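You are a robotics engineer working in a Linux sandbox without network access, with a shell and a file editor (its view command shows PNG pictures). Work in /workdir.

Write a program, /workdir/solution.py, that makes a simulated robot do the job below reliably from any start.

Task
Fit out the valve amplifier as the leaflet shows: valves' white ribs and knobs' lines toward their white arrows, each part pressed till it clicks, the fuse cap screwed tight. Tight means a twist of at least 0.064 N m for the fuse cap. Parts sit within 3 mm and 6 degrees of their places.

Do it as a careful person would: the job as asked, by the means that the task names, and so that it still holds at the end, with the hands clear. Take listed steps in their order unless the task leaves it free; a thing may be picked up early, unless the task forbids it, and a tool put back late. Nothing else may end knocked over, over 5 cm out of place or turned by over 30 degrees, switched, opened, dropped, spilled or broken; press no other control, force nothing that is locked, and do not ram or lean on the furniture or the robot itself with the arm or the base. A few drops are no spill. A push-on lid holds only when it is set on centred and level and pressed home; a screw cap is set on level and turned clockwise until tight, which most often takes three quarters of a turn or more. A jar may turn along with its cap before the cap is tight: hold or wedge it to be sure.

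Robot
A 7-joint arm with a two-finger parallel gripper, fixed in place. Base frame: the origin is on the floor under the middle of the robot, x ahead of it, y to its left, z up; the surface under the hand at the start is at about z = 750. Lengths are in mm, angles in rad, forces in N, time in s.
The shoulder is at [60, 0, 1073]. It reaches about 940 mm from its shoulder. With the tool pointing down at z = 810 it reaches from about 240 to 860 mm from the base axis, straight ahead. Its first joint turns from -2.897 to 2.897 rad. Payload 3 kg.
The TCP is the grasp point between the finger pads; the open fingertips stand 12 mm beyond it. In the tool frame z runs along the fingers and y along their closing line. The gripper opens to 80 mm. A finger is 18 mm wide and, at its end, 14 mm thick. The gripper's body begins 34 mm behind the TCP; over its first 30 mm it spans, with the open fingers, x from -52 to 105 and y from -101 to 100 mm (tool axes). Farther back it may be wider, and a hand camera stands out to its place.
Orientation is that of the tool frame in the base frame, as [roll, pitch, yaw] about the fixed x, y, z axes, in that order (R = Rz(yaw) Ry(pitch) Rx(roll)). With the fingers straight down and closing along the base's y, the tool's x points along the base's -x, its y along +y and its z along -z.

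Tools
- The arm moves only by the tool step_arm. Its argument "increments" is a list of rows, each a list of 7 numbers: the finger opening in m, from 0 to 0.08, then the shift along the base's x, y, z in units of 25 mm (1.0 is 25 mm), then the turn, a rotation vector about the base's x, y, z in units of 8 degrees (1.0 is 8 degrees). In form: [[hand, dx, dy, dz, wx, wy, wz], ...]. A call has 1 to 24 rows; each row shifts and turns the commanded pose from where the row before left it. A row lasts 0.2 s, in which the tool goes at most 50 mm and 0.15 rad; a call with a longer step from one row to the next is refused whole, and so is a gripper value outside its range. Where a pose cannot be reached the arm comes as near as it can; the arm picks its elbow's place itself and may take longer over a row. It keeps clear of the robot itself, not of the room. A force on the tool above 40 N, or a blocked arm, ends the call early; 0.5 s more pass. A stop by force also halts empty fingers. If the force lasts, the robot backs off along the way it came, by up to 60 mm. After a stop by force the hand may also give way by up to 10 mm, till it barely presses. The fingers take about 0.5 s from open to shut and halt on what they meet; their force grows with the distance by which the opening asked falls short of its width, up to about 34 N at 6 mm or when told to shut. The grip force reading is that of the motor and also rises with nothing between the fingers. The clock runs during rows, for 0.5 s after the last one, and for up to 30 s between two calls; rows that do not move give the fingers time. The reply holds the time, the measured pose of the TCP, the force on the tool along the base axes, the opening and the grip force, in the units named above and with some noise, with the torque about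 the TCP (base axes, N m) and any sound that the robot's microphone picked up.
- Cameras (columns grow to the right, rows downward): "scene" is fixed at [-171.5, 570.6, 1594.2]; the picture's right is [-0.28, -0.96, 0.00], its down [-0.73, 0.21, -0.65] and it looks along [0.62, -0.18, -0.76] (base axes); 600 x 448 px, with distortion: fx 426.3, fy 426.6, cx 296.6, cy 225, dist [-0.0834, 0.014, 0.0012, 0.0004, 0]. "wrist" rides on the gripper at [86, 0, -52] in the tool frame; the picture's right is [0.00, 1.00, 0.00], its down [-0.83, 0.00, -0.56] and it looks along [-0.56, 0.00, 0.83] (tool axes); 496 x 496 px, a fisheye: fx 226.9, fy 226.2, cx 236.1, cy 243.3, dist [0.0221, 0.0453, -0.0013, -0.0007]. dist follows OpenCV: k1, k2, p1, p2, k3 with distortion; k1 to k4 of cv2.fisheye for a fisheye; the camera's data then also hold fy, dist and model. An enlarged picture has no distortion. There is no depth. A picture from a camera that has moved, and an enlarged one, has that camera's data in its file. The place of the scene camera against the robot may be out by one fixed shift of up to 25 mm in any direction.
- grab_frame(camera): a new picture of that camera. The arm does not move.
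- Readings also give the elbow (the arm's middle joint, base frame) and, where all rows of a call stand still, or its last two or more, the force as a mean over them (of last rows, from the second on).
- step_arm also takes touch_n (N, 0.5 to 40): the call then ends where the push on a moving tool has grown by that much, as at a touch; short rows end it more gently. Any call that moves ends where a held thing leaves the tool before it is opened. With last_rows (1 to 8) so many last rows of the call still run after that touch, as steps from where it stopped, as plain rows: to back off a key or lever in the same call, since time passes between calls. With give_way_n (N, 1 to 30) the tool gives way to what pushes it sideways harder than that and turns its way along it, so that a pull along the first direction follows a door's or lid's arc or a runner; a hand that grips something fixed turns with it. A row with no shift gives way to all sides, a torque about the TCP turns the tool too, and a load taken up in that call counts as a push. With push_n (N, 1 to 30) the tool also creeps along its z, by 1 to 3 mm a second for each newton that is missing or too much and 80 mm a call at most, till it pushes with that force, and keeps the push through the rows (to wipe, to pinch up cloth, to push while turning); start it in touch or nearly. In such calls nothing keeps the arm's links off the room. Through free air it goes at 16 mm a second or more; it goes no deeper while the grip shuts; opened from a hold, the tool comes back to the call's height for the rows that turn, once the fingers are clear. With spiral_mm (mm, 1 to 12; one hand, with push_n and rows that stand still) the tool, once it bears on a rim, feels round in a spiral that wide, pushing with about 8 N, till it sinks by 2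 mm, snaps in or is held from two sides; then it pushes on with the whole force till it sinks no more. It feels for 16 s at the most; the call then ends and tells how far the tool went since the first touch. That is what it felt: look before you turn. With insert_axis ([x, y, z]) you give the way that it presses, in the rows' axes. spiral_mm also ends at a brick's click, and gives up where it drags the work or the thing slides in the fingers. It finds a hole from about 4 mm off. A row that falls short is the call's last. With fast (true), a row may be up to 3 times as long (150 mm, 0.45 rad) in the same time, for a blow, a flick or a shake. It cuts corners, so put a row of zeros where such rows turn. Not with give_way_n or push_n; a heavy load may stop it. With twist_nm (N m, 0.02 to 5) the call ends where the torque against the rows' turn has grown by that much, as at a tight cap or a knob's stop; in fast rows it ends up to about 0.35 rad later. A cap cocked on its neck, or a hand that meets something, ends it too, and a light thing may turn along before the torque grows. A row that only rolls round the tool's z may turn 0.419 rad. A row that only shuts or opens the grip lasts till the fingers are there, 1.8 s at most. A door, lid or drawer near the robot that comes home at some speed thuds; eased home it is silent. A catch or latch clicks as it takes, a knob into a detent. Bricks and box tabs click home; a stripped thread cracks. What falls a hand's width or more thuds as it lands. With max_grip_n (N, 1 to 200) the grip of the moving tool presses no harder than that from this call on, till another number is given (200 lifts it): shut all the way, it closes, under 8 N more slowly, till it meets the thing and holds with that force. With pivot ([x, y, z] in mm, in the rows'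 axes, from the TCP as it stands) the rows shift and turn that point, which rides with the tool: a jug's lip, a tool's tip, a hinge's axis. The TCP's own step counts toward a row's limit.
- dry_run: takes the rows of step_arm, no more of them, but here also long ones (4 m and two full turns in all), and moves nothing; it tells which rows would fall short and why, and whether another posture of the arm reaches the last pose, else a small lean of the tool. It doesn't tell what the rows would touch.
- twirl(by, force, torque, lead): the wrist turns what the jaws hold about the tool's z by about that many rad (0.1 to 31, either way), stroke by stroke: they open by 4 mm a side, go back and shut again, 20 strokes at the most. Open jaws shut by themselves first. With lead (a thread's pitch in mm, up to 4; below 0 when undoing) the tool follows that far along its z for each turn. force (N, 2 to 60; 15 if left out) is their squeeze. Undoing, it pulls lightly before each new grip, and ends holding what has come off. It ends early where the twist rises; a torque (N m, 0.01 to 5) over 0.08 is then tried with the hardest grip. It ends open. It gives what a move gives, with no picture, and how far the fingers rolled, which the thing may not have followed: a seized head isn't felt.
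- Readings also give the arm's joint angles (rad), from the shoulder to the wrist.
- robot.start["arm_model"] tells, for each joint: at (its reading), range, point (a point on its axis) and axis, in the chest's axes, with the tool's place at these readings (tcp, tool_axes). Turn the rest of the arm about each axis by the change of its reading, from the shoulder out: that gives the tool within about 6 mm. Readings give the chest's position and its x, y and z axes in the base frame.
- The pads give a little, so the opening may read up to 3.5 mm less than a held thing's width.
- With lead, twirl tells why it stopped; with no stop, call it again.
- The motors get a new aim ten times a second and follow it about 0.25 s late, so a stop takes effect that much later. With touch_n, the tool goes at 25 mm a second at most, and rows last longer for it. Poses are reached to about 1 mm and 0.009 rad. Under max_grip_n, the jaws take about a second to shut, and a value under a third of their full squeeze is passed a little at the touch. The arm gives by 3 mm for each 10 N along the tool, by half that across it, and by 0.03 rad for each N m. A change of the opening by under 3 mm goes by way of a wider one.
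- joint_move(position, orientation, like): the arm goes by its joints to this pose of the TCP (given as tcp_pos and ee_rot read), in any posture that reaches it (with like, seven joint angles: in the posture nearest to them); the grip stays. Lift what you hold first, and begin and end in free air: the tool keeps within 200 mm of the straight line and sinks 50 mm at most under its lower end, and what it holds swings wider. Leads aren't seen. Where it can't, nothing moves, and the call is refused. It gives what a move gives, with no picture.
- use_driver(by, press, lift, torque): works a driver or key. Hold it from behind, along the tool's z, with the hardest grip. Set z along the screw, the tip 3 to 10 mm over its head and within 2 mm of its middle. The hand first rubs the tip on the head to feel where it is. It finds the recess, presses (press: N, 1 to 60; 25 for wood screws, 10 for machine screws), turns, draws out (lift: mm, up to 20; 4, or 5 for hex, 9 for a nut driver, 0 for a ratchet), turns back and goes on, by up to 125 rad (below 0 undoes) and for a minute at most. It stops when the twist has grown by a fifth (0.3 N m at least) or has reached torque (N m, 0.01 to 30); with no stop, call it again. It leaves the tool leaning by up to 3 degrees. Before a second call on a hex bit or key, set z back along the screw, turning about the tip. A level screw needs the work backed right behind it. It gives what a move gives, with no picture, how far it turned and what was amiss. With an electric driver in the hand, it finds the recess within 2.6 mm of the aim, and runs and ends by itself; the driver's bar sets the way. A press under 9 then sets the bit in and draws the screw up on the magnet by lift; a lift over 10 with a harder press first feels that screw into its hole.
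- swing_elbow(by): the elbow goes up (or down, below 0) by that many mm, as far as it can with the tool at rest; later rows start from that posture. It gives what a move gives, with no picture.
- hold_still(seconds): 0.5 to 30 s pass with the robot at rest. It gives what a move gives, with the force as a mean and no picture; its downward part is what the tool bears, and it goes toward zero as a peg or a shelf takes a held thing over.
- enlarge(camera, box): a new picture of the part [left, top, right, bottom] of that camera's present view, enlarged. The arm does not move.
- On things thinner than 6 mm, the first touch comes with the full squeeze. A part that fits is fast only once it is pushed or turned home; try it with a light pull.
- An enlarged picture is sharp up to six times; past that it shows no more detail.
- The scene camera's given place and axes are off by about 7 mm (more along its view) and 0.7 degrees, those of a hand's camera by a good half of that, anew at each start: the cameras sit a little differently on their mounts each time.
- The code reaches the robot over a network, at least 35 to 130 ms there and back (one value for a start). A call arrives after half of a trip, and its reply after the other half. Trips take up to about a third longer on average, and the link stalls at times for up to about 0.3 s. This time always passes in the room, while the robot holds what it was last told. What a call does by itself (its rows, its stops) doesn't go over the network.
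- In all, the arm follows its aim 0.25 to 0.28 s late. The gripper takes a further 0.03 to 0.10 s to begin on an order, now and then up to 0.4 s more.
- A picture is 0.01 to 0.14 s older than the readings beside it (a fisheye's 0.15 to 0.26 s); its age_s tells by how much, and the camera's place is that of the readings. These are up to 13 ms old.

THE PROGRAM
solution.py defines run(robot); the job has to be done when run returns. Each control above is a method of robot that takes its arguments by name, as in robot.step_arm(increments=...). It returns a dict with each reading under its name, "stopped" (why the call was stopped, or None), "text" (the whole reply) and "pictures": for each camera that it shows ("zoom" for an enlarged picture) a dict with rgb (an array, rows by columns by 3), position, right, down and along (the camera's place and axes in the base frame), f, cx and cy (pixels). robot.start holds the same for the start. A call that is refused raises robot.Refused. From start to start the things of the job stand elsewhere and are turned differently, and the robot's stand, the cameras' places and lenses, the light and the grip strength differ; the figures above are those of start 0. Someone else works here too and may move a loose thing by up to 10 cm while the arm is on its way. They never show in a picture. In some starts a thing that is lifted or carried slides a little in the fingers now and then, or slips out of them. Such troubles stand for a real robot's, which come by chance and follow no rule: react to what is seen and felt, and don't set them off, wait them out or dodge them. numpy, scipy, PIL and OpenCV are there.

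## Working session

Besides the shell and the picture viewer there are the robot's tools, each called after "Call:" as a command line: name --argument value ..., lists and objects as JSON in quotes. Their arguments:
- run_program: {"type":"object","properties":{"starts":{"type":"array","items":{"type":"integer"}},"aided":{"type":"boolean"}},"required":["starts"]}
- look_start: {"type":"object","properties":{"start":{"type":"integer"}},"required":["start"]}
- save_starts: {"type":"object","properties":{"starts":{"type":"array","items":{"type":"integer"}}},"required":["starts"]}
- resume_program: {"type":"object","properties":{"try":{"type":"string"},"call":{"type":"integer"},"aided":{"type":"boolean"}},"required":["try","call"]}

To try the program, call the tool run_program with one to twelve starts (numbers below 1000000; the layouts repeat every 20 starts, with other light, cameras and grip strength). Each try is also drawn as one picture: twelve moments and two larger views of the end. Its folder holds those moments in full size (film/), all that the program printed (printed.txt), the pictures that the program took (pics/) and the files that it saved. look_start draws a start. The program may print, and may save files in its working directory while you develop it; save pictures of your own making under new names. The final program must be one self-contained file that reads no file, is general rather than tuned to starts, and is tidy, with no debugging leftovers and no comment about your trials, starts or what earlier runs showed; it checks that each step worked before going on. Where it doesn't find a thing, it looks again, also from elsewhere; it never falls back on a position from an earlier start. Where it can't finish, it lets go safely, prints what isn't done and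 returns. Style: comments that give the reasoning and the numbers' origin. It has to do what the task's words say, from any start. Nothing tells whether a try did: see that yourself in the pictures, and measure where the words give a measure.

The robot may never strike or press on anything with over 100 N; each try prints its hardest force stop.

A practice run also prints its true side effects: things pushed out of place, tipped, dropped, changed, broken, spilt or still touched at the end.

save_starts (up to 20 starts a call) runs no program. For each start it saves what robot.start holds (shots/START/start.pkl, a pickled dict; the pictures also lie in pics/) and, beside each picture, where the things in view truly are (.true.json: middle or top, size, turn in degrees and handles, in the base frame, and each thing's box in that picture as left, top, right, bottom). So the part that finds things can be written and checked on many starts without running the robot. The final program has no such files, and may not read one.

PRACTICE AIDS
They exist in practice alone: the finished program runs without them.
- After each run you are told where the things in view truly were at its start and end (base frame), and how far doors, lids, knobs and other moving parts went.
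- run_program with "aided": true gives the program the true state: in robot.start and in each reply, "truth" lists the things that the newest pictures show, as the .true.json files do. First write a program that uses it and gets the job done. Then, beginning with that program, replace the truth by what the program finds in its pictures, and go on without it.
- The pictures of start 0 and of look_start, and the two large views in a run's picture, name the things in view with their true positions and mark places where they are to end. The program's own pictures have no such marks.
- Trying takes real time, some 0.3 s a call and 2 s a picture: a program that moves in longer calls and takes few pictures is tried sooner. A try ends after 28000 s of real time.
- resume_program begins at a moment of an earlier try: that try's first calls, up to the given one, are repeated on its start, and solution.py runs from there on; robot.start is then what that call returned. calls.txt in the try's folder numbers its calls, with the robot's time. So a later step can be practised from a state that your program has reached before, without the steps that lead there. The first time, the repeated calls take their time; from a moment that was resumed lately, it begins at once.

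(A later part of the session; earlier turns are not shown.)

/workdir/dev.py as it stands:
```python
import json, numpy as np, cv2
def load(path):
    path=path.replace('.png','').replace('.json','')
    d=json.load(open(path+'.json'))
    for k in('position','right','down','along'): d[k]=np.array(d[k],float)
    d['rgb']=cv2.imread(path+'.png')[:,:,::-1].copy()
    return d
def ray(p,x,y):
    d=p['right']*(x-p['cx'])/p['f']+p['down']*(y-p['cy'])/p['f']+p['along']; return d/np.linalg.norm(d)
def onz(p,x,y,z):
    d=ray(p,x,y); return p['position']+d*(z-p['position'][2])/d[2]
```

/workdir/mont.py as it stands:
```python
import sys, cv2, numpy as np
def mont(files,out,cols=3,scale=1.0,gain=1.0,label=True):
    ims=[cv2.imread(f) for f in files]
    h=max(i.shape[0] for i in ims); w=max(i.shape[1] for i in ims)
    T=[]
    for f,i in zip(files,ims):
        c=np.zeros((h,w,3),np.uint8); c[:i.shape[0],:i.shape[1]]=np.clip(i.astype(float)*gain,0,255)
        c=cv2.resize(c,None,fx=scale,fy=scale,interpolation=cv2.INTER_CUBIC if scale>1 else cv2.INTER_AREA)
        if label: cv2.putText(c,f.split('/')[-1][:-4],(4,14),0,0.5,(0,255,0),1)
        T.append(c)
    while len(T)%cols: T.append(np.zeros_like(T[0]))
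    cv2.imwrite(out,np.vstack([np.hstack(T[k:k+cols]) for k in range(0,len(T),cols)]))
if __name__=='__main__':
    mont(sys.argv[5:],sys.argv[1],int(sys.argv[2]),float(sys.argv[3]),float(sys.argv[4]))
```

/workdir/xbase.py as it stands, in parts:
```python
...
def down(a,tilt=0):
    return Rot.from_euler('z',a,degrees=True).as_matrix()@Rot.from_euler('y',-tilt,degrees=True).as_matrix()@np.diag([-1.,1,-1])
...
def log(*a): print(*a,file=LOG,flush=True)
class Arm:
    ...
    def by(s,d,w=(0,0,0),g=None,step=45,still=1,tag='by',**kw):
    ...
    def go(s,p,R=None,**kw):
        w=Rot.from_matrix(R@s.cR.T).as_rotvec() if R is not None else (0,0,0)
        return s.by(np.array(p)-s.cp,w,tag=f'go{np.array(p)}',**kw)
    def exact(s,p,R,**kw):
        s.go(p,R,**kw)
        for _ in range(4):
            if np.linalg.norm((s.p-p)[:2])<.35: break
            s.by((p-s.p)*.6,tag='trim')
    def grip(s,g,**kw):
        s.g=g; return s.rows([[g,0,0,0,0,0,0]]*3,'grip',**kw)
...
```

Call:
run_program --starts '[1]' --aided true

```text
start 1: the program ran to its end; ended at 156 s after 113 calls; force stops 0; side effects: none; picture: runs/011_start1/film.png
truly, at the start (base frame, mm): amplifier chassis middle [612.0, 398.0, 805.0], turned -46.0 degrees; fuse middle [336.0, 419.0, 772.0], turned -45.0 degrees; rectifier valve middle [814.0, 168.0, 807.0], turned -1.0 degrees; output valve middle [756.0, 196.0, 801.0], turned -46.0 degrees; output valve middle [871.0, 139.0, 801.0], turned 9.0 degrees; preamp valve middle [785.0, 110.0, 790.0], turned -56.0 degrees; preamp valve middle [757.0, 53.0, 790.0], turned -11.0 degrees; valve shield middle [728.0, 139.0, 809.0], turned -26.0 degrees; capacitor middle [700.0, 82.0, 798.0], turned -26.0 degrees; valve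 shield middle [843.0, 82.0, 809.0], turned -26.0 degrees; capacitor middle [814.0, 25.0, 798.0], turned -26.0 degrees; pointer knob middle [282.0, 544.0, 766.0], turned -15.0 degrees; pointer knob middle [313.0, 513.0, 766.0], turned -70.0 degrees; pointer knob middle [344.0, 482.0, 766.0], turned -35.0 degrees; pointer knob middle [376.0, 451.0, 766.0], turned -90.0 degrees; lamp jewel middle [254.0, 500.0, 766.0], turned -45.0 degrees
truly, at the end (base frame, mm): amplifier chassis middle [612.0, 398.0, 805.0], turned -46.0 degrees; fuse middle [336.0, 419.0, 772.0], turned -45.0 degrees; rectifier valve middle [609.0, 395.0, 857.0], turned -46.0 degrees; output valve middle [756.0, 196.0, 801.0], turned -46.0 degrees; output valve middle [871.0, 139.0, 801.0], turned 9.0 degrees; preamp valve middle [697.0, 302.0, 841.0], turned -46.0 degrees; preamp valve middle [757.0, 53.0, 790.0], turned -11.0 degrees; valve shield middle [698.0, 303.0, 843.0], turned -1.0 degrees; capacitor middle [627.0, 460.0, 833.0], turned -46.0 degrees; valve shield middle [843.0, 82.0, 809.0], turned -26.0 degrees; capacitor middle [814.0, 25.0, 798.0], turned -26.0 degrees; pointer knob middle [282.0, 544.0, 766.0], turned -15.0 degrees; pointer knob middle [313.0, 513.0, 766.0], turned -70.0 degrees; pointer knob middle [344.0, 482.0, 766.0], turned -35.0 degrees; pointer knob middle [376.0, 451.0, 766.0], turned -90.0 degrees; lamp jewel middle [254.0, 500.0, 766.0], turned -45.0 degrees
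```

```bash
cd /workdir; cat > sh.sh <<'E'
#!/bin/bash
sed 's/the force on the tool changed by as much.*got/TOUCH/; s/\[-\?3.1[0-9]*, [-0-9.]*, \([-0-9.]*\)\]/\1/; s/T \[[^]]*\]//; s/go\[[^]]*\]/go/; s/  */ /g; s/, /,/g' $1 | cut -c1-200
E
chmod +x sh.sh; ./sh.sh runs/011_start1/x.txt; python3 mont.py /tmp/a.png 6 .65 1.3 runs/011_start1/pics/*_zoom.png
```

```text
every row is in reach
2.5 go [701.2,80.9,960.0] -2.03 F [-0.2,-0.4,-0.1] e [ 1. -1. 0.] o 45.9 0.0 
4.0 go [700.7,81.5,856.1] -2.032 F [0.6,-0.2,0.7] e [ 0.5 -0.4 -0.9] o 45.9 0.1 
5.0 trim [700.7,81.7,857.2] -2.032 F [0.1,-0.7,1.5] e [ 0.8 -0.44 -0.34] o 45.9 0.0 
6.0 trim [700.7,81.7,857.2] -2.032 F [0.5,0.5,-0.2] e [ 1.1 -0.56 -0.22] o 45.9 0.0 
7.0 trim [699.7,81.8,857.2] -2.032 F [-1.1,0.0,-0.3] e [ 0.4 -0.58 -0.1 ] o 45.9 0.1 
8.1 trim [699.7,81.8,857.2] -2.032 F [0.2,-0.1,0.3] e [ 0.1 -0.64 0.02] o 45.9 0.0 
10.3 by [700.4,82.6,822.2] -2.032 F [0.4,0.4,0.2] e [0.8 0.16 0.02] o 45.9 0.1 
12.3 grip [700.2,82.7,822.3] -2.032 F [-0.09,0.02,0.18] e [0.6 0.26 0.12] o 33.5 22.3 
13.9 by [700.7,81.4,847.1] -2.032 F [0.2,0.6,-1.6] e [ 1.1 -1.04 -0.08] o 33.5 22.9 
15.4 go [700.6,81.4,959.9] -2.032 F [0.0,0.6,-0.6] e [ 0.4 -0.5 -0.1] o 33.5 22.3 
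18.3 go [627.1,461.9,960.0] -2.377 F [-0.8,0.1,0.1] e [-0.62 2.28 0. ] o 33.5 23.0 
19.5 go [627.6,461.6,873.0] -2.375 F [-0.4,0.9,-0.1] e [-0.39 1.23 -2. ] o 33.5 22.5 
20.6 trim [628.3,460.5,874.1] -2.375 F [0.6,0.7,-0.7] e [ 0.08 0.87 -2.1 ] o 33.5 22.5 
22.3 by [628.2,460.3,863.0] -2.375 F [-0.3,1.8,-2.5] e [-0.02 0.67 0. ] o 33.5 22.6 ["stopped in row 5: TOUCH"]
23.8 by [628.0,460.4,864.3] -2.375 F [-0.76,0.3,1.66] e [-0.22 0.77 3.3 ] o 33.5 22.1 
25.2 by [627.7,460.1,862.5] -2.376 F [-0.04,2.44,2.75] e [-0.52 0.47 3.5 ] o 33.5 23.0 
26.6 by [627.9,460.2,861.8] -2.375 F [-0.59,2.25,5.06] e [-0.32 0.57 4.8 ] o 33.5 22.4 
28.1 by [628.0,460.5,860.8] -2.376 F [-3.3,0.87,8.14] e [-0.22 0.87 5.8 ] o 33.5 22.3 
29.5 by [628.4,460.6,858.4] -2.376 F [-3.2,1.0,7.44] e [0.18 0.97 5.4 ] o 33.5 22.5 
30.9 by [628.1,460.6,856.7] -2.376 F [-1.38,1.56,7.63] e [-0.12 0.97 5.7 ] o 33.5 22.9 ['heard: snap']
33.3 grip [628.1,460.6,856.7] -2.376 F [-0.21,-0.03,0.2] e [-0.12 0.97 5.7 ] o 46.4 0.0 
34.7 go [627.0,459.1,959.9] -2.375 F [0.1,0.8,0.3] e [-0.72 -0.52 -0.1 ] o 46.4 0.1 
38.3 go [785.2,112.3,962.7] -2.814 F [-0.3,-0.1,0.2] e [-0.8 1.7 2.7] o 39.5 0.1 
40.5 go [786.2,109.7,857.0] -2.814 F [0.9,-0.2,-0.1] e [ 0.2 -0.9 4. ] o 39.5 0.0 
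41.5 trim [786.2,109.7,854.0] -2.814 F [-0.7,-0.9,0.9] e [ 0.32 -1.44 3.4 ] o 39.5 0.0 
42.6 trim [786.3,110.8,852.6] -2.814 F [0.3,-0.1,0.4] e [ 0.54 -0.88 2.6 ] o 39.5 0.1 
43.6 trim [786.3,110.8,852.7] -2.814 F [-0.3,-0.4,-0.9] e [ 0.72 -0.76 2.46] o 39.5 0.1 
44.6 trim [785.4,111.0,852.9] -2.814 F [0.0,0.5,-0.4] e [-0. -0.44 2.48] o 39.5 0.1 
46.9 by [785.3,110.6,817.3] -2.814 F [1.1,-0.6,-0.6] e [-0.1 -0.84 1.88] o 39.5 0.0 
48.7 grip [785.3,110.6,817.3] -2.814 F [-0.3,0.14,0.04] e [-0.1 -0.84 1.88] o 25.8 26.1 
50.3 by [785.1,110.8,841.9] -2.814 F [-0.6,-0.1,-0.2] e [-0.3 -0.64 1.48] o 25.8 26.1 
51.7 go [785.5,110.2,960.7] -2.814 F [-0.4,0.0,0.1] e [-0.5 -0.4 0.7] o 25.8 26.2 
53.7 go [698.1,301.4,958.8] -2.636 F [-0.4,1.0,0.8] e [-0.1 -1.25 -1.2 ] o 25.7 25.6 
54.9 go [698.4,303.3,890.4] -2.637 F [1.2,0.5,0.3] e [0.89 0.78 0.4 ] o 25.8 25.8 
55.9 trim [698.1,302.3,890.2] -2.637 F [0.4,-0.6,-0.7] e [1.12 0.24 0.44] o 25.8 26.4 
57.1 trim [696.7,302.2,890.9] -2.637 F [-0.2,-0.1,-1.0] e [0.08 0.01 1.25] o 25.8 26.0 
58.1 trim [697.5,302.4,890.6] -2.637 F [0.2,-0.5,-0.5] e [0.39 0.02 1.49] o 25.8 25.9 
60.4 by [697.5,302.4,867.5] -2.637 F [0.8,3.3,-0.3] e [0.39 0.02 0. ] o 25.8 26.0 ['heard: snap',"stopped in row 8: TOUCH"]
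61.9 by [697.5,302.4,867.5] -2.637 F [3.95,2.9,0.99] e [0.39 0.02 2. ] o 25.7 25.6 
63.3 by [697.5,302.4,867.5] -2.637 F [1.95,2.07,4.85] e [0.39 0.02 4. ] o 25.7 26.1 
64.7 by [697.5,302.4,867.5] -2.639 F [0.52,1.34,8.05] e [0.39 0.02 6. ] o 25.7 25.5 
66.3 by [697.5,302.4,867.5] -2.641 F [-0.15,0.92,10.09] e [0.39 0.02 8. ] o 25.7 25.3 
67.8 by [697.6,302.5,867.5] -2.639 F [-6.56,-2.45,16.19] e [ 0.49 0.12 10. ] o 25.7 25.7 
69.2 by [697.6,302.4,867.5] -2.639 F [-3.78,-0.64,18.63] e [ 0.49 0.02 12. ] o 25.7 25.8 
70.6 by [697.6,302.4,867.5] -2.639 F [-5.18,-1.34,21.98] e [ 0.49 0.02 14. ] o 25.7 25.9 
72.1 by [697.6,302.5,867.5] -2.637 F [-7.81,-2.27,27.09] e [ 0.49 0.12 16. ] o 25.7 26.0 
73.5 by [697.7,302.5,867.4] -2.635 F [-11.62,-3.63,29.33] e [ 0.59 0.12 17.9 ] o 25.8 26.6 
75.9 grip [697.6,302.5,867.4] -2.635 F [0.2,0.22,0.39] e [ 0.49 0.12 17.9 ] o 39.8 0.1 
77.3 go [699.5,301.6,962.3] -2.636 F [0.3,0.7,0.2] e [ 1.3 -1.05 2.3 ] o 39.8 0.1 
78.9 go [728.8,137.3,991.7] -2.81 F [-0.2,0.1,-0.1] e [ 0.05 -1.8 1.7 ] o 50.0 0.1 
80.4 go [729.1,137.6,879.9] -2.819 F [-0.6,-0.5,-0.5] e [ 0.35 -1.5 1.9 ] o 50.0 0.0 
81.4 trim [729.1,138.9,877.9] -2.819 F [-0.8,0.7,0.1] e [ 0.56 -1.1 1.04] o 50.0 0.0 
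82.4 trim [728.1,139.0,877.9] -2.819 F [0.8,0.0,0.9] e [-0.23 -1.12 0.98] o 50.0 0.1 
83.5 trim [728.1,138.9,877.9] -2.819 F [0.3,0.4,-1.0] e [-0.62 -1.28 0.92] o 50.0 0.1 
84.5 trim [728.1,138.9,877.9] -2.819 F [-0.1,0.3,-0.5] e [-1.01 -1.4 0.86] o 50.0 0.1 
86.7 by [729.0,139.7,842.5] -2.819 F [0.8,0.1,-0.1] e [-0.11 -0.6 0.46] o 50.0 0.1 
88.3 grip [729.0,139.7,842.5] -2.819 F [0.16,0.13,-0.08] e [-0.11 -0.6 0.46] o 39.5 25.7 
90.0 by [727.7,139.8,866.8] -2.819 F [-0.1,0.4,-0.8] e [-1.41 -0.5 -0.24] o 39.5 25.6 
91.4 go [727.5,140.7,992.9] -2.819 F [0.5,0.2,0.5] e [-1.25 1.6 2.9 ] o 39.5 25.8 
93.2 go [697.4,302.2,991.5] -2.377 F [-0.2,0.9,-0.4] e [-0.8 -0.45 1.5 ] o 39.5 25.4 
94.2 go [696.9,302.0,961.6] -2.379 F [0.5,0.3,-0.1] e [-1.27 -1.3 1.6 ] o 39.5 26.0 
95.2 trim [698.8,303.0,960.2] -2.379 F [0.7,-0.2,-0.4] e [-0.13 -1.07 1.16] o 39.5 25.7 
96.2 trim [699.0,303.6,959.9] -2.379 F [0.0,-0.2,0.0] e [ 0.45 -0.65 0.98] o 39.5 25.3 
97.2 trim [698.2,302.7,959.9] -2.379 F [0.0,-0.4,-1.4] e [ 0.15 -1.37 0.92] o 39.5 26.0 
98.3 trim [698.9,303.7,959.4] -2.379 F [-1.0,-0.3,-0.1] e [ 0.87 -0.72 0.37] o 39.5 25.6 
103.4 by [698.9,305.0,883.3] -2.379 F [-0.4,0.2,0.4] e [0.87 0.58 0. ] o 39.5 25.6 ["stopped in row 22: TOUCH"]
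104.8 by [698.1,303.9,881.4] -2.379 F [0.76,-0.31,-0.07] e [ 0.07 -0.52 0.1 ] o 39.5 25.8 
106.2 by [698.4,303.9,878.7] -2.379 F [0.61,-0.26,0.0] e [ 0.37 -0.52 -0.6 ] o 39.5 25.6 
107.7 by [698.7,304.1,877.9] -2.379 F [0.24,-0.22,0.33] e [ 0.67 -0.32 0.6 ] o 39.5 26.0 
109.1 by [698.6,303.4,876.8] -2.379 F [-0.67,-2.16,2.32] e [ 0.57 -1.02 1.5 ] o 39.5 25.7 ['heard: snap']
110.6 grip [698.5,304.2,874.7] -2.379 F [-0.45,-0.48,0.5] e [ 0.47 -0.22 -0.6 ] o 50.4 0.1 
112.1 go [700.3,301.7,990.2] -2.379 F [0.7,-0.5,0.4] e [ 2.1 -0.95 0.2 ] o 50.4 0.1 
114.9 go [814.1,167.9,991.0] -1.595 F [-0.4,-0.2,-0.4] e [-0.35 0. 1. ] o 46.5 0.1 
117.1 go [815.9,168.9,886.2] -1.595 F [-0.6,-0.1,0.1] e [1.45 1. 0.2 ] o 46.5 0.2 
118.1 trim [814.7,167.6,885.9] -1.595 F [0.0,-0.2,-0.2] e [1.12 0.3 0.02] o 46.5 0.2 
119.1 trim [814.7,167.1,885.3] -1.595 F [-0.3,-0.2,-0.5] e [ 1.27 -0.38 -0.64] o 46.5 0.0 
120.1 trim [813.7,167.5,886.7] -1.595 F [-0.1,-0.9,0.6] e [ 0.42 -0.46 0.34] o 46.5 0.0 
121.2 trim [813.6,167.4,885.1] -1.595 F [0.6,-0.7,0.0] e [-0.13 -0.8 -0.84] o 46.5 0.1 
123.4 by [813.8,168.6,850.5] -1.595 F [0.5,0.3,-0.8] e [ 0.07 0.4 -0.44] o 46.5 0.0 
125.4 grip [813.8,168.6,850.6] -1.595 F [0.07,-0.14,0.06] e [ 0.07 0.4 -0.34] o 27.0 21.5 
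127.0 by [814.6,167.7,874.8] -1.595 F [-0.3,-0.8,0.5] e [ 0.87 -0.5 -1.14] o 26.5 26.0 
128.4 go [814.5,165.2,988.6] -1.595 F [-0.4,-0.9,-0.2] e [ 0.05 -2.7 -1.4 ] o 26.5 26.2 
130.8 go [610.0,395.4,989.3] -2.368 F [0.5,-0.3,-0.5] e [ 0.52 0.49 -0.7 ] o 26.5 26.0 
132.0 go [610.2,395.2,924.1] -2.377 F [0.7,1.2,-1.6] e [ 0.69 -0.66 -0.9 ] o 26.5 26.4 
133.0 trim [610.4,395.4,925.1] -2.378 F [-0.3,0.4,-0.5] e [ 1.31 -0.86 -0.44] o 26.5 25.8 
134.1 trim [609.2,395.3,924.7] -2.378 F [-0.3,-0.1,-1.1] e [ 0.64 -1.24 -0.78] o 26.5 25.9 
135.1 trim [609.3,395.3,924.6] -2.378 F [0.1,-0.9,-0.1] e [ 0.56 -1.57 -1.06] o 26.5 25.7 
136.2 trim [609.2,395.3,925.5] -2.378 F [0.2,-0.4,-1.0] e [ 0.33 -1.91 -0.4 ] o 26.5 25.2 
138.6 by [609.6,396.3,900.9] -2.378 F [1.0,0.3,0.5] e [ 0.73 -0.91 0. ] o 26.5 26.0 ["stopped in row 8: TOUCH"]
140.0 by [609.8,396.4,900.9] -2.378 F [-0.67,-1.1,4.17] e [ 0.93 -0.81 2. ] o 26.5 25.8 
141.4 by [609.9,396.4,900.8] -2.377 F [-1.26,-1.61,7.81] e [ 1.03 -0.81 3.9 ] o 26.5 26.0 
142.9 by [609.8,396.4,900.8] -2.378 F [-0.81,-1.84,10.78] e [ 0.93 -0.81 5.9 ] o 26.5 25.5 
144.3 by [609.9,396.6,900.8] -2.377 F [-2.59,-2.69,12.83] e [ 1.03 -0.61 7.9 ] o 26.5 25.7 
145.8 by [609.9,396.7,900.8] -2.378 F [-2.18,-3.12,16.04] e [ 1.03 -0.51 9.9 ] o 26.4 25.2 
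147.2 by [610.2,397.0,900.8] -2.379 F [-3.58,-4.28,21.29] e [ 1.33 -0.21 11.9 ] o 26.4 25.9 
148.6 by [610.0,396.8,900.8] -2.379 F [-2.0,-3.18,23.66] e [ 1.13 -0.41 13.9 ] o 26.4 25.0 
150.1 by [610.6,396.7,900.9] -2.379 F [-4.22,-4.08,27.64] e [ 1.73 -0.51 16. ] o 26.4 25.7 
151.6 by [610.7,396.6,900.9] -2.377 F [-5.3,-3.19,30.85] e [ 1.83 -0.61 18. ] o 26.4 25.4 
154.1 grip [610.9,396.5,901.1] -2.377 F [-0.19,0.03,0.06] e [ 2.03 -0.71 18.2 ] o 45.4 0.0 
155.5 go [609.0,393.9,989.1] -2.377 F [-0.3,0.2,0.1] e [-0.48 -1.01 -0.9 ] o 45.4 0.1 
```

View /tmp/a.png

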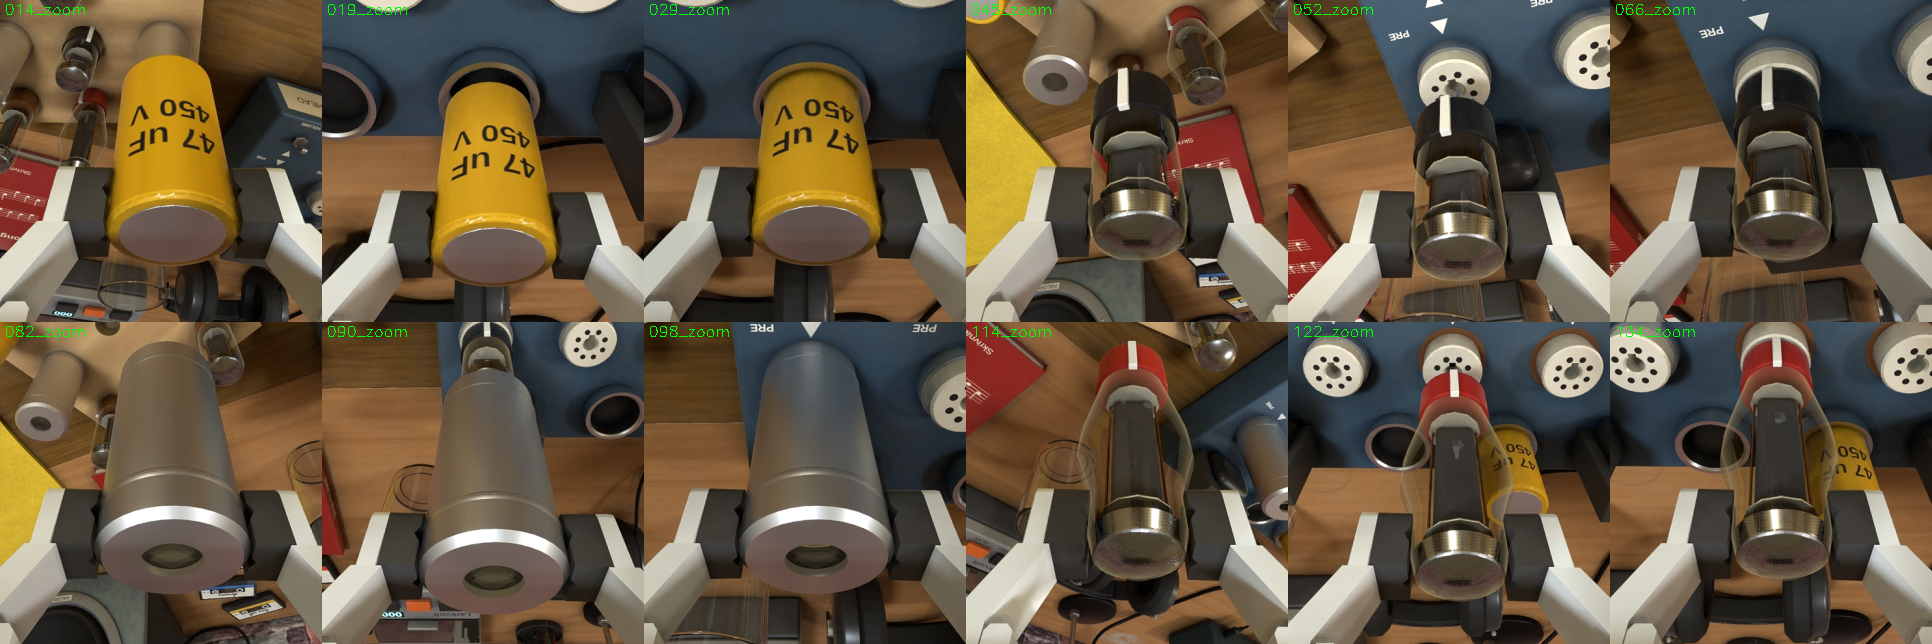

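```bash
cd /workdir; cat > /tmp/l.py <<'E'
import sys; sys.path.insert(0,'/workdir')
from dev import *
import pickle
def projd(p,P):
    q=(P-p['position'])@np.array([p['right'],p['down'],p['along']]).T
    x=q[...,0]/q[...,2]; y=q[...,1]/q[...,2]; k=p['dist']; r2=x*x+y*y; s=1+k[0]*r2+k[1]*r2*r2
    return np.stack([p['cx']+p['f']*(x*s+2*k[2]*x*y+k[3]*(r2+2*x*x)),p['cy']+p['fy']*(y*s+k[2]*(r2+2*y*y)+2*k[3]*x*y)],-1)
out=[]
for i in range(20):
    p=load(f'shots/{i}/pics/000_scene')
    T=json.load(open(f'shots/{i}/pics/000_scene.true.json'))['things']+json.load(open(f'shots/{i}/pics/000_wrist.true.json'))['things']
    ch=[t for t in T if t['name'].startswith('amp')][0]; a=np.radians(ch['yaw'])
    s=2.; U,V=np.meshgrid(np.arange(-480,480,s),np.arange(200,-320,-s))
    P=np.stack([ch['centre'][0]+U*np.cos(a)-V*np.sin(a),ch['centre'][1]+U*np.sin(a)+V*np.cos(a),0*U+750],-1)
    uv=projd(p,P).astype(np.float32); im=cv2.remap(p['rgb'],uv[...,0],uv[...,1],cv2.INTER_CUBIC)[:,:,::-1].copy()
    f=lambda u,v:(int((u+480)/s),int((200-v)/s))
    cv2.rectangle(im,f(-160,85),f(160,-85),(0,255,0),1); cv2.putText(im,str(i),(4,16),0,.6,(0,255,0),2)
    out.append(im)
cv2.imwrite('/tmp/a.png',np.vstack([np.hstack(out[k:k+4]) for k in range(0,20,4)]))
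E
python3 /tmp/l.py
```

```text
(no output)
```

View /tmp/a.png

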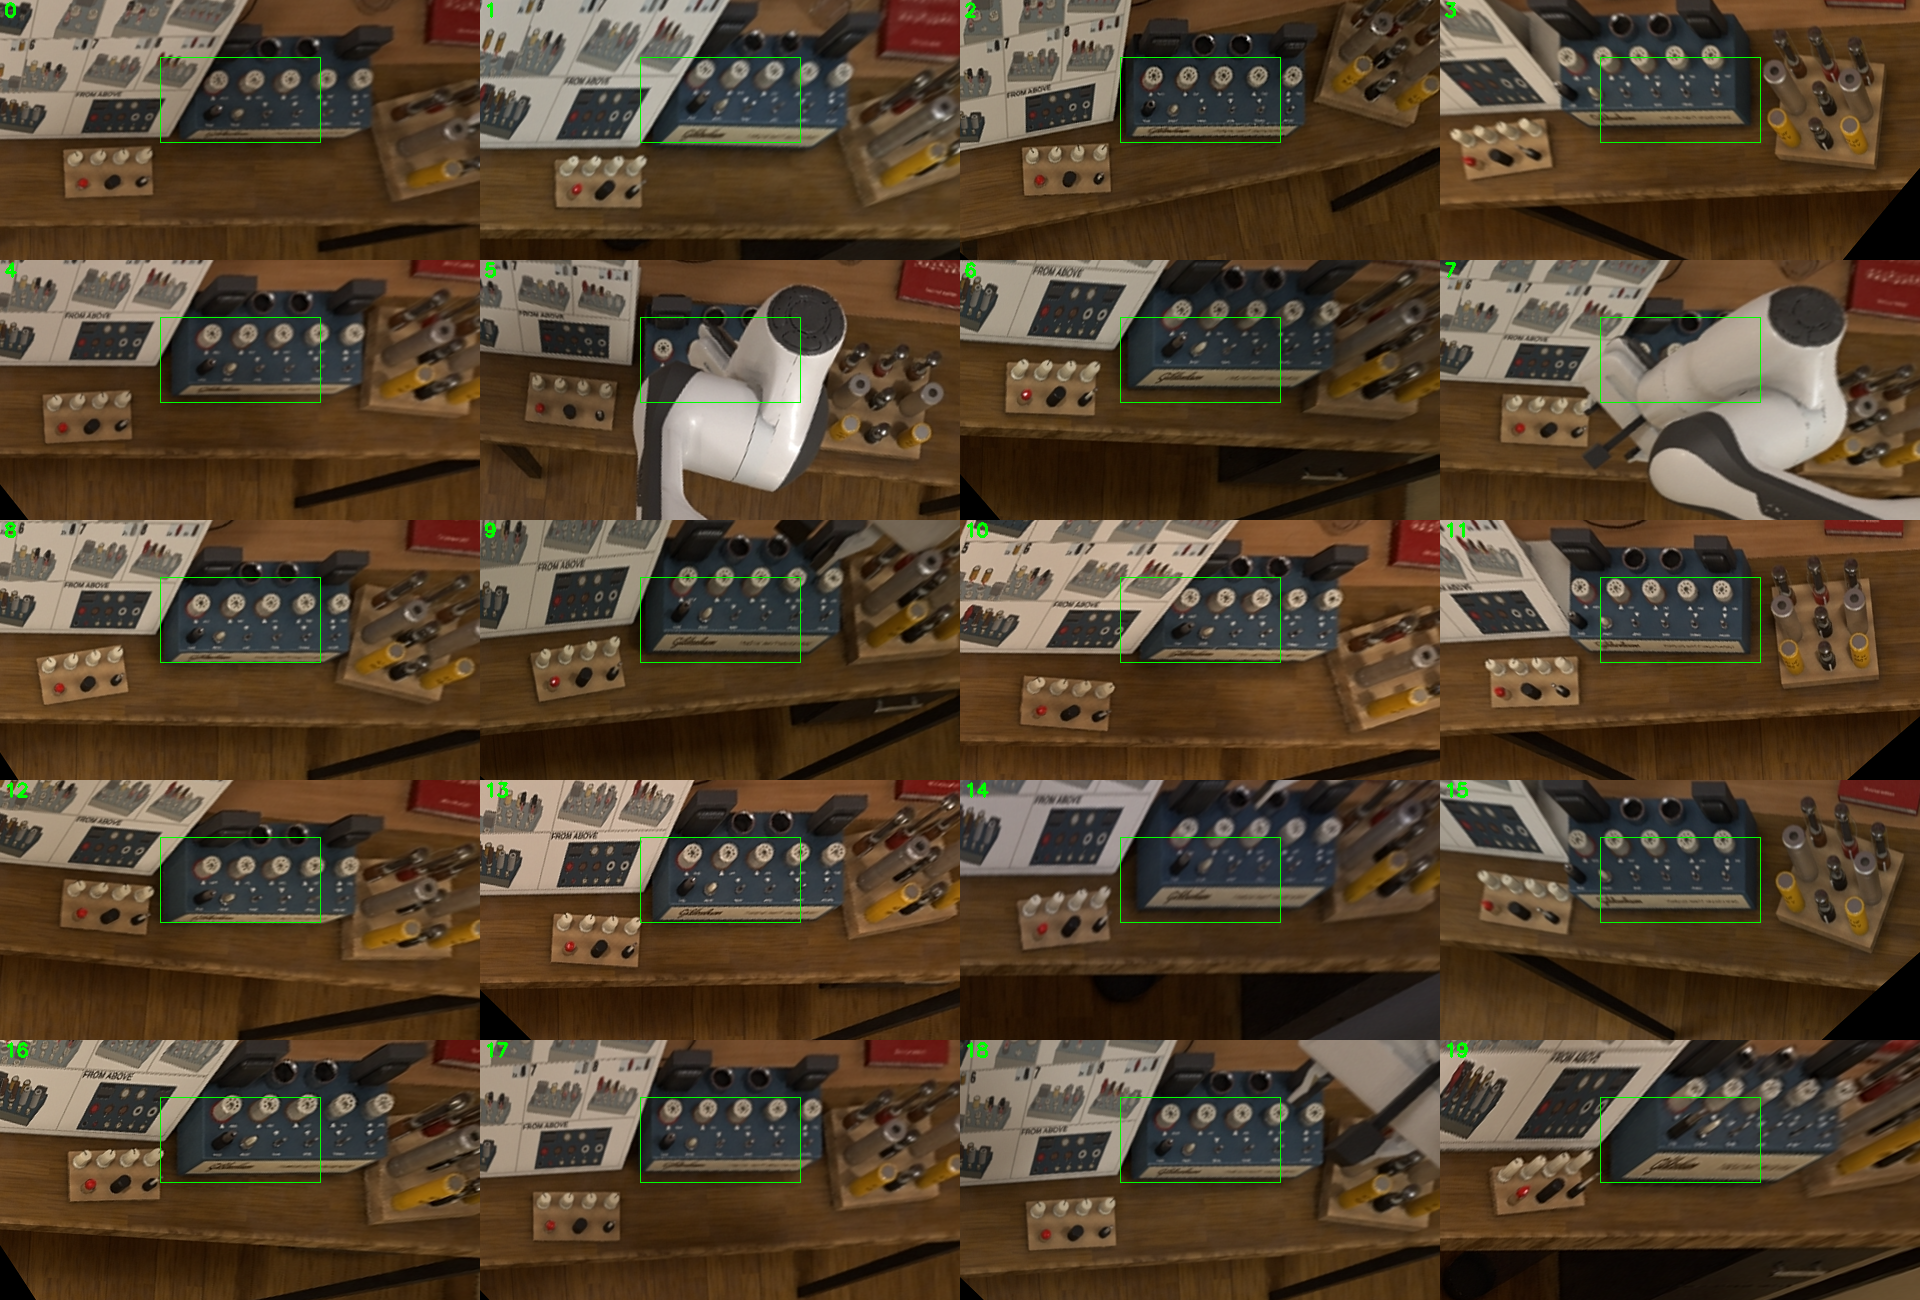

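```bash
cd /workdir; sed -n '120,126p' runs/010_start1/calls.txt; cat xbase.py > solution.py; cat >> solution.py <<'E'
def run(robot):
    A=Arm(robot,0.0); t0=time.time()
    S=P(-136,-61,0); tot=0
    z=841.7
    A.cp=A.p+[1,0,0]
    for s in range(7):
        A.by([0,0,0],w=[0,0,-np.radians(75 if s<4 else 1)],push_n=4,twist_nm=0.1,still=2) ; tot+=75 if s<4 else 1
        if s>=4:
            for k in range(8):
                A.by([0,0,0],w=[0,0,-np.radians(10)],still=2); tot+=10
                tz=[robot.hold_still(seconds=.5)['wrist_torque'][2] for _ in range(5)]
                robot.enlarge(camera='wrist',box=[200,250,280,330]); r=robot.hold_still(seconds=.5)
                log('tot',tot,'tz',round(np.mean(tz),3),[(t['centre'],t['yaw']) for t in r['truth'] if t['name']=='fuse cap'])
        A.grip(0.034); A.go(S+Z*z,down(H+90)); A.cp[2]=A.p[2]; A.exact(S+Z*z,down(H+90)); A.grip(0,max_grip_n=15)
    log(time.time()-t0)
E
```

```text
120 142.5 s enlarge
121 145.3 s step_arm
122 145.4 s enlarge
123 147.3 s step_arm
124 149.1 s step_arm
125 151.0 s step_arm
126 151.1 s enlarge
```

Call:
resume_program --try "010_start1" --call 122 --aided true

```text
start 1: the program ran to its end; ended at 438 s after 250 calls; force stops 0; side effects: amp fuse cap is still touched; picture: runs/012_start1/film.png
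truly, at the start (base frame, mm): amplifier chassis middle [612.0, 398.0, 805.0], turned -46.0 degrees; fuse middle [336.0, 419.0, 772.0], turned -45.0 degrees; rectifier valve middle [814.0, 168.0, 807.0], turned -1.0 degrees; output valve middle [756.0, 196.0, 801.0], turned -46.0 degrees; output valve middle [871.0, 139.0, 801.0], turned 9.0 degrees; preamp valve middle [785.0, 110.0, 790.0], turned -56.0 degrees; preamp valve middle [757.0, 53.0, 790.0], turned -11.0 degrees; valve shield middle [728.0, 139.0, 809.0], turned -26.0 degrees; capacitor middle [700.0, 82.0, 798.0], turned -26.0 degrees; valve shield middle [843.0, 82.0, 809.0], turned -26.0 degrees; capacitor middle [814.0, 25.0, 798.0], turned -26.0 degrees; pointer knob middle [282.0, 544.0, 766.0], turned -15.0 degrees; pointer knob middle [313.0, 513.0, 766.0], turned -70.0 degrees; pointer knob middle [344.0, 482.0, 766.0], turned -35.0 degrees; pointer knob middle [376.0, 451.0, 766.0], turned -90.0 degrees; lamp jewel middle [254.0, 500.0, 766.0], turned -45.0 degrees
truly, at the end (base frame, mm): amplifier chassis middle [612.0, 398.0, 805.0], turned -46.0 degrees; rectifier valve middle [814.0, 168.0, 807.0], turned -1.0 degrees; output valve middle [756.0, 196.0, 801.0], turned -46.0 degrees; output valve middle [871.0, 139.0, 801.0], turned 9.0 degrees; preamp valve middle [785.0, 110.0, 790.0], turned -56.0 degrees; preamp valve middle [757.0, 53.0, 790.0], turned -11.0 degrees; valve shield middle [728.0, 139.0, 809.0], turned -26.0 degrees; capacitor middle [700.0, 82.0, 798.0], turned -26.0 degrees; valve shield middle [843.0, 82.0, 809.0], turned -26.0 degrees; capacitor middle [814.0, 25.0, 798.0], turned -26.0 degrees; pointer knob middle [282.0, 544.0, 766.0], turned -15.0 degrees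; pointer knob middle [313.0, 513.0, 766.0], turned -70.0 degrees; pointer knob middle [544.0, 379.0, 818.0], turned -46.0 degrees; pointer knob middle [376.0, 451.0, 766.0], turned -90.0 degrees; lamp jewel middle [507.0, 419.0, 818.0], turned -25.0 degrees; fuse cap middle [474.0, 453.0, 832.0], turned -139.0 degrees
```

```bash
cd /workdir && ls && grep tot runs/012_start1/x.txt | head -80; tail -3 runs/012_start1/x.txt; grep -i -c crack runs/012_start1/x.txt
```

```text
ba1.py
base.py
dev.py
meas1.py
meas2.py
meas3.py
meas4.py
mont.py
pics
runs
sh.sh
shots
solution.py
start0
xbase.py
tot 311 tz 0.008 []
tot 321 tz 0.02 []
tot 331 tz -0.012 []
tot 341 tz -0.03 []
tot 351 tz 0.002 []
tot 361 tz -0.018 []
tot 371 tz 0.002 []
tot 381 tz -0.03 []
tot 392 tz -0.012 []
tot 402 tz -0.016 []
tot 412 tz -0.004 []
tot 422 tz -0.028 []
tot 432 tz -0.01 []
tot 442 tz -0.012 []
tot 452 tz -0.008 []
tot 462 tz -0.022 []
tot 473 tz -0.014 []
tot 483 tz -0.004 []
tot 493 tz -0.01 []
tot 503 tz -0.016 []
tot 513 tz -0.016 []
tot 523 tz -0.014 []
tot 533 tz -0.014 []
tot 543 tz -0.004 []
436.4 trim [474.3, 453.0, 842.2] [-3.142, -0.002, -0.801] F [-1.1, 0.9, 0.2] T [0.02, -0.02, 0.03] e [-0.96  1.55  1.64] o 34.3 0.0 
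438.4 grip [473.7, 453.2, 842.4] [-3.142, -0.002, -0.801] F [-0.04, -0.11, 0.1] T [0.0, -0.05, 0.02] e [-1.56  1.75  1.84] o 22.1 12.5 
410.03984928131104
0
```

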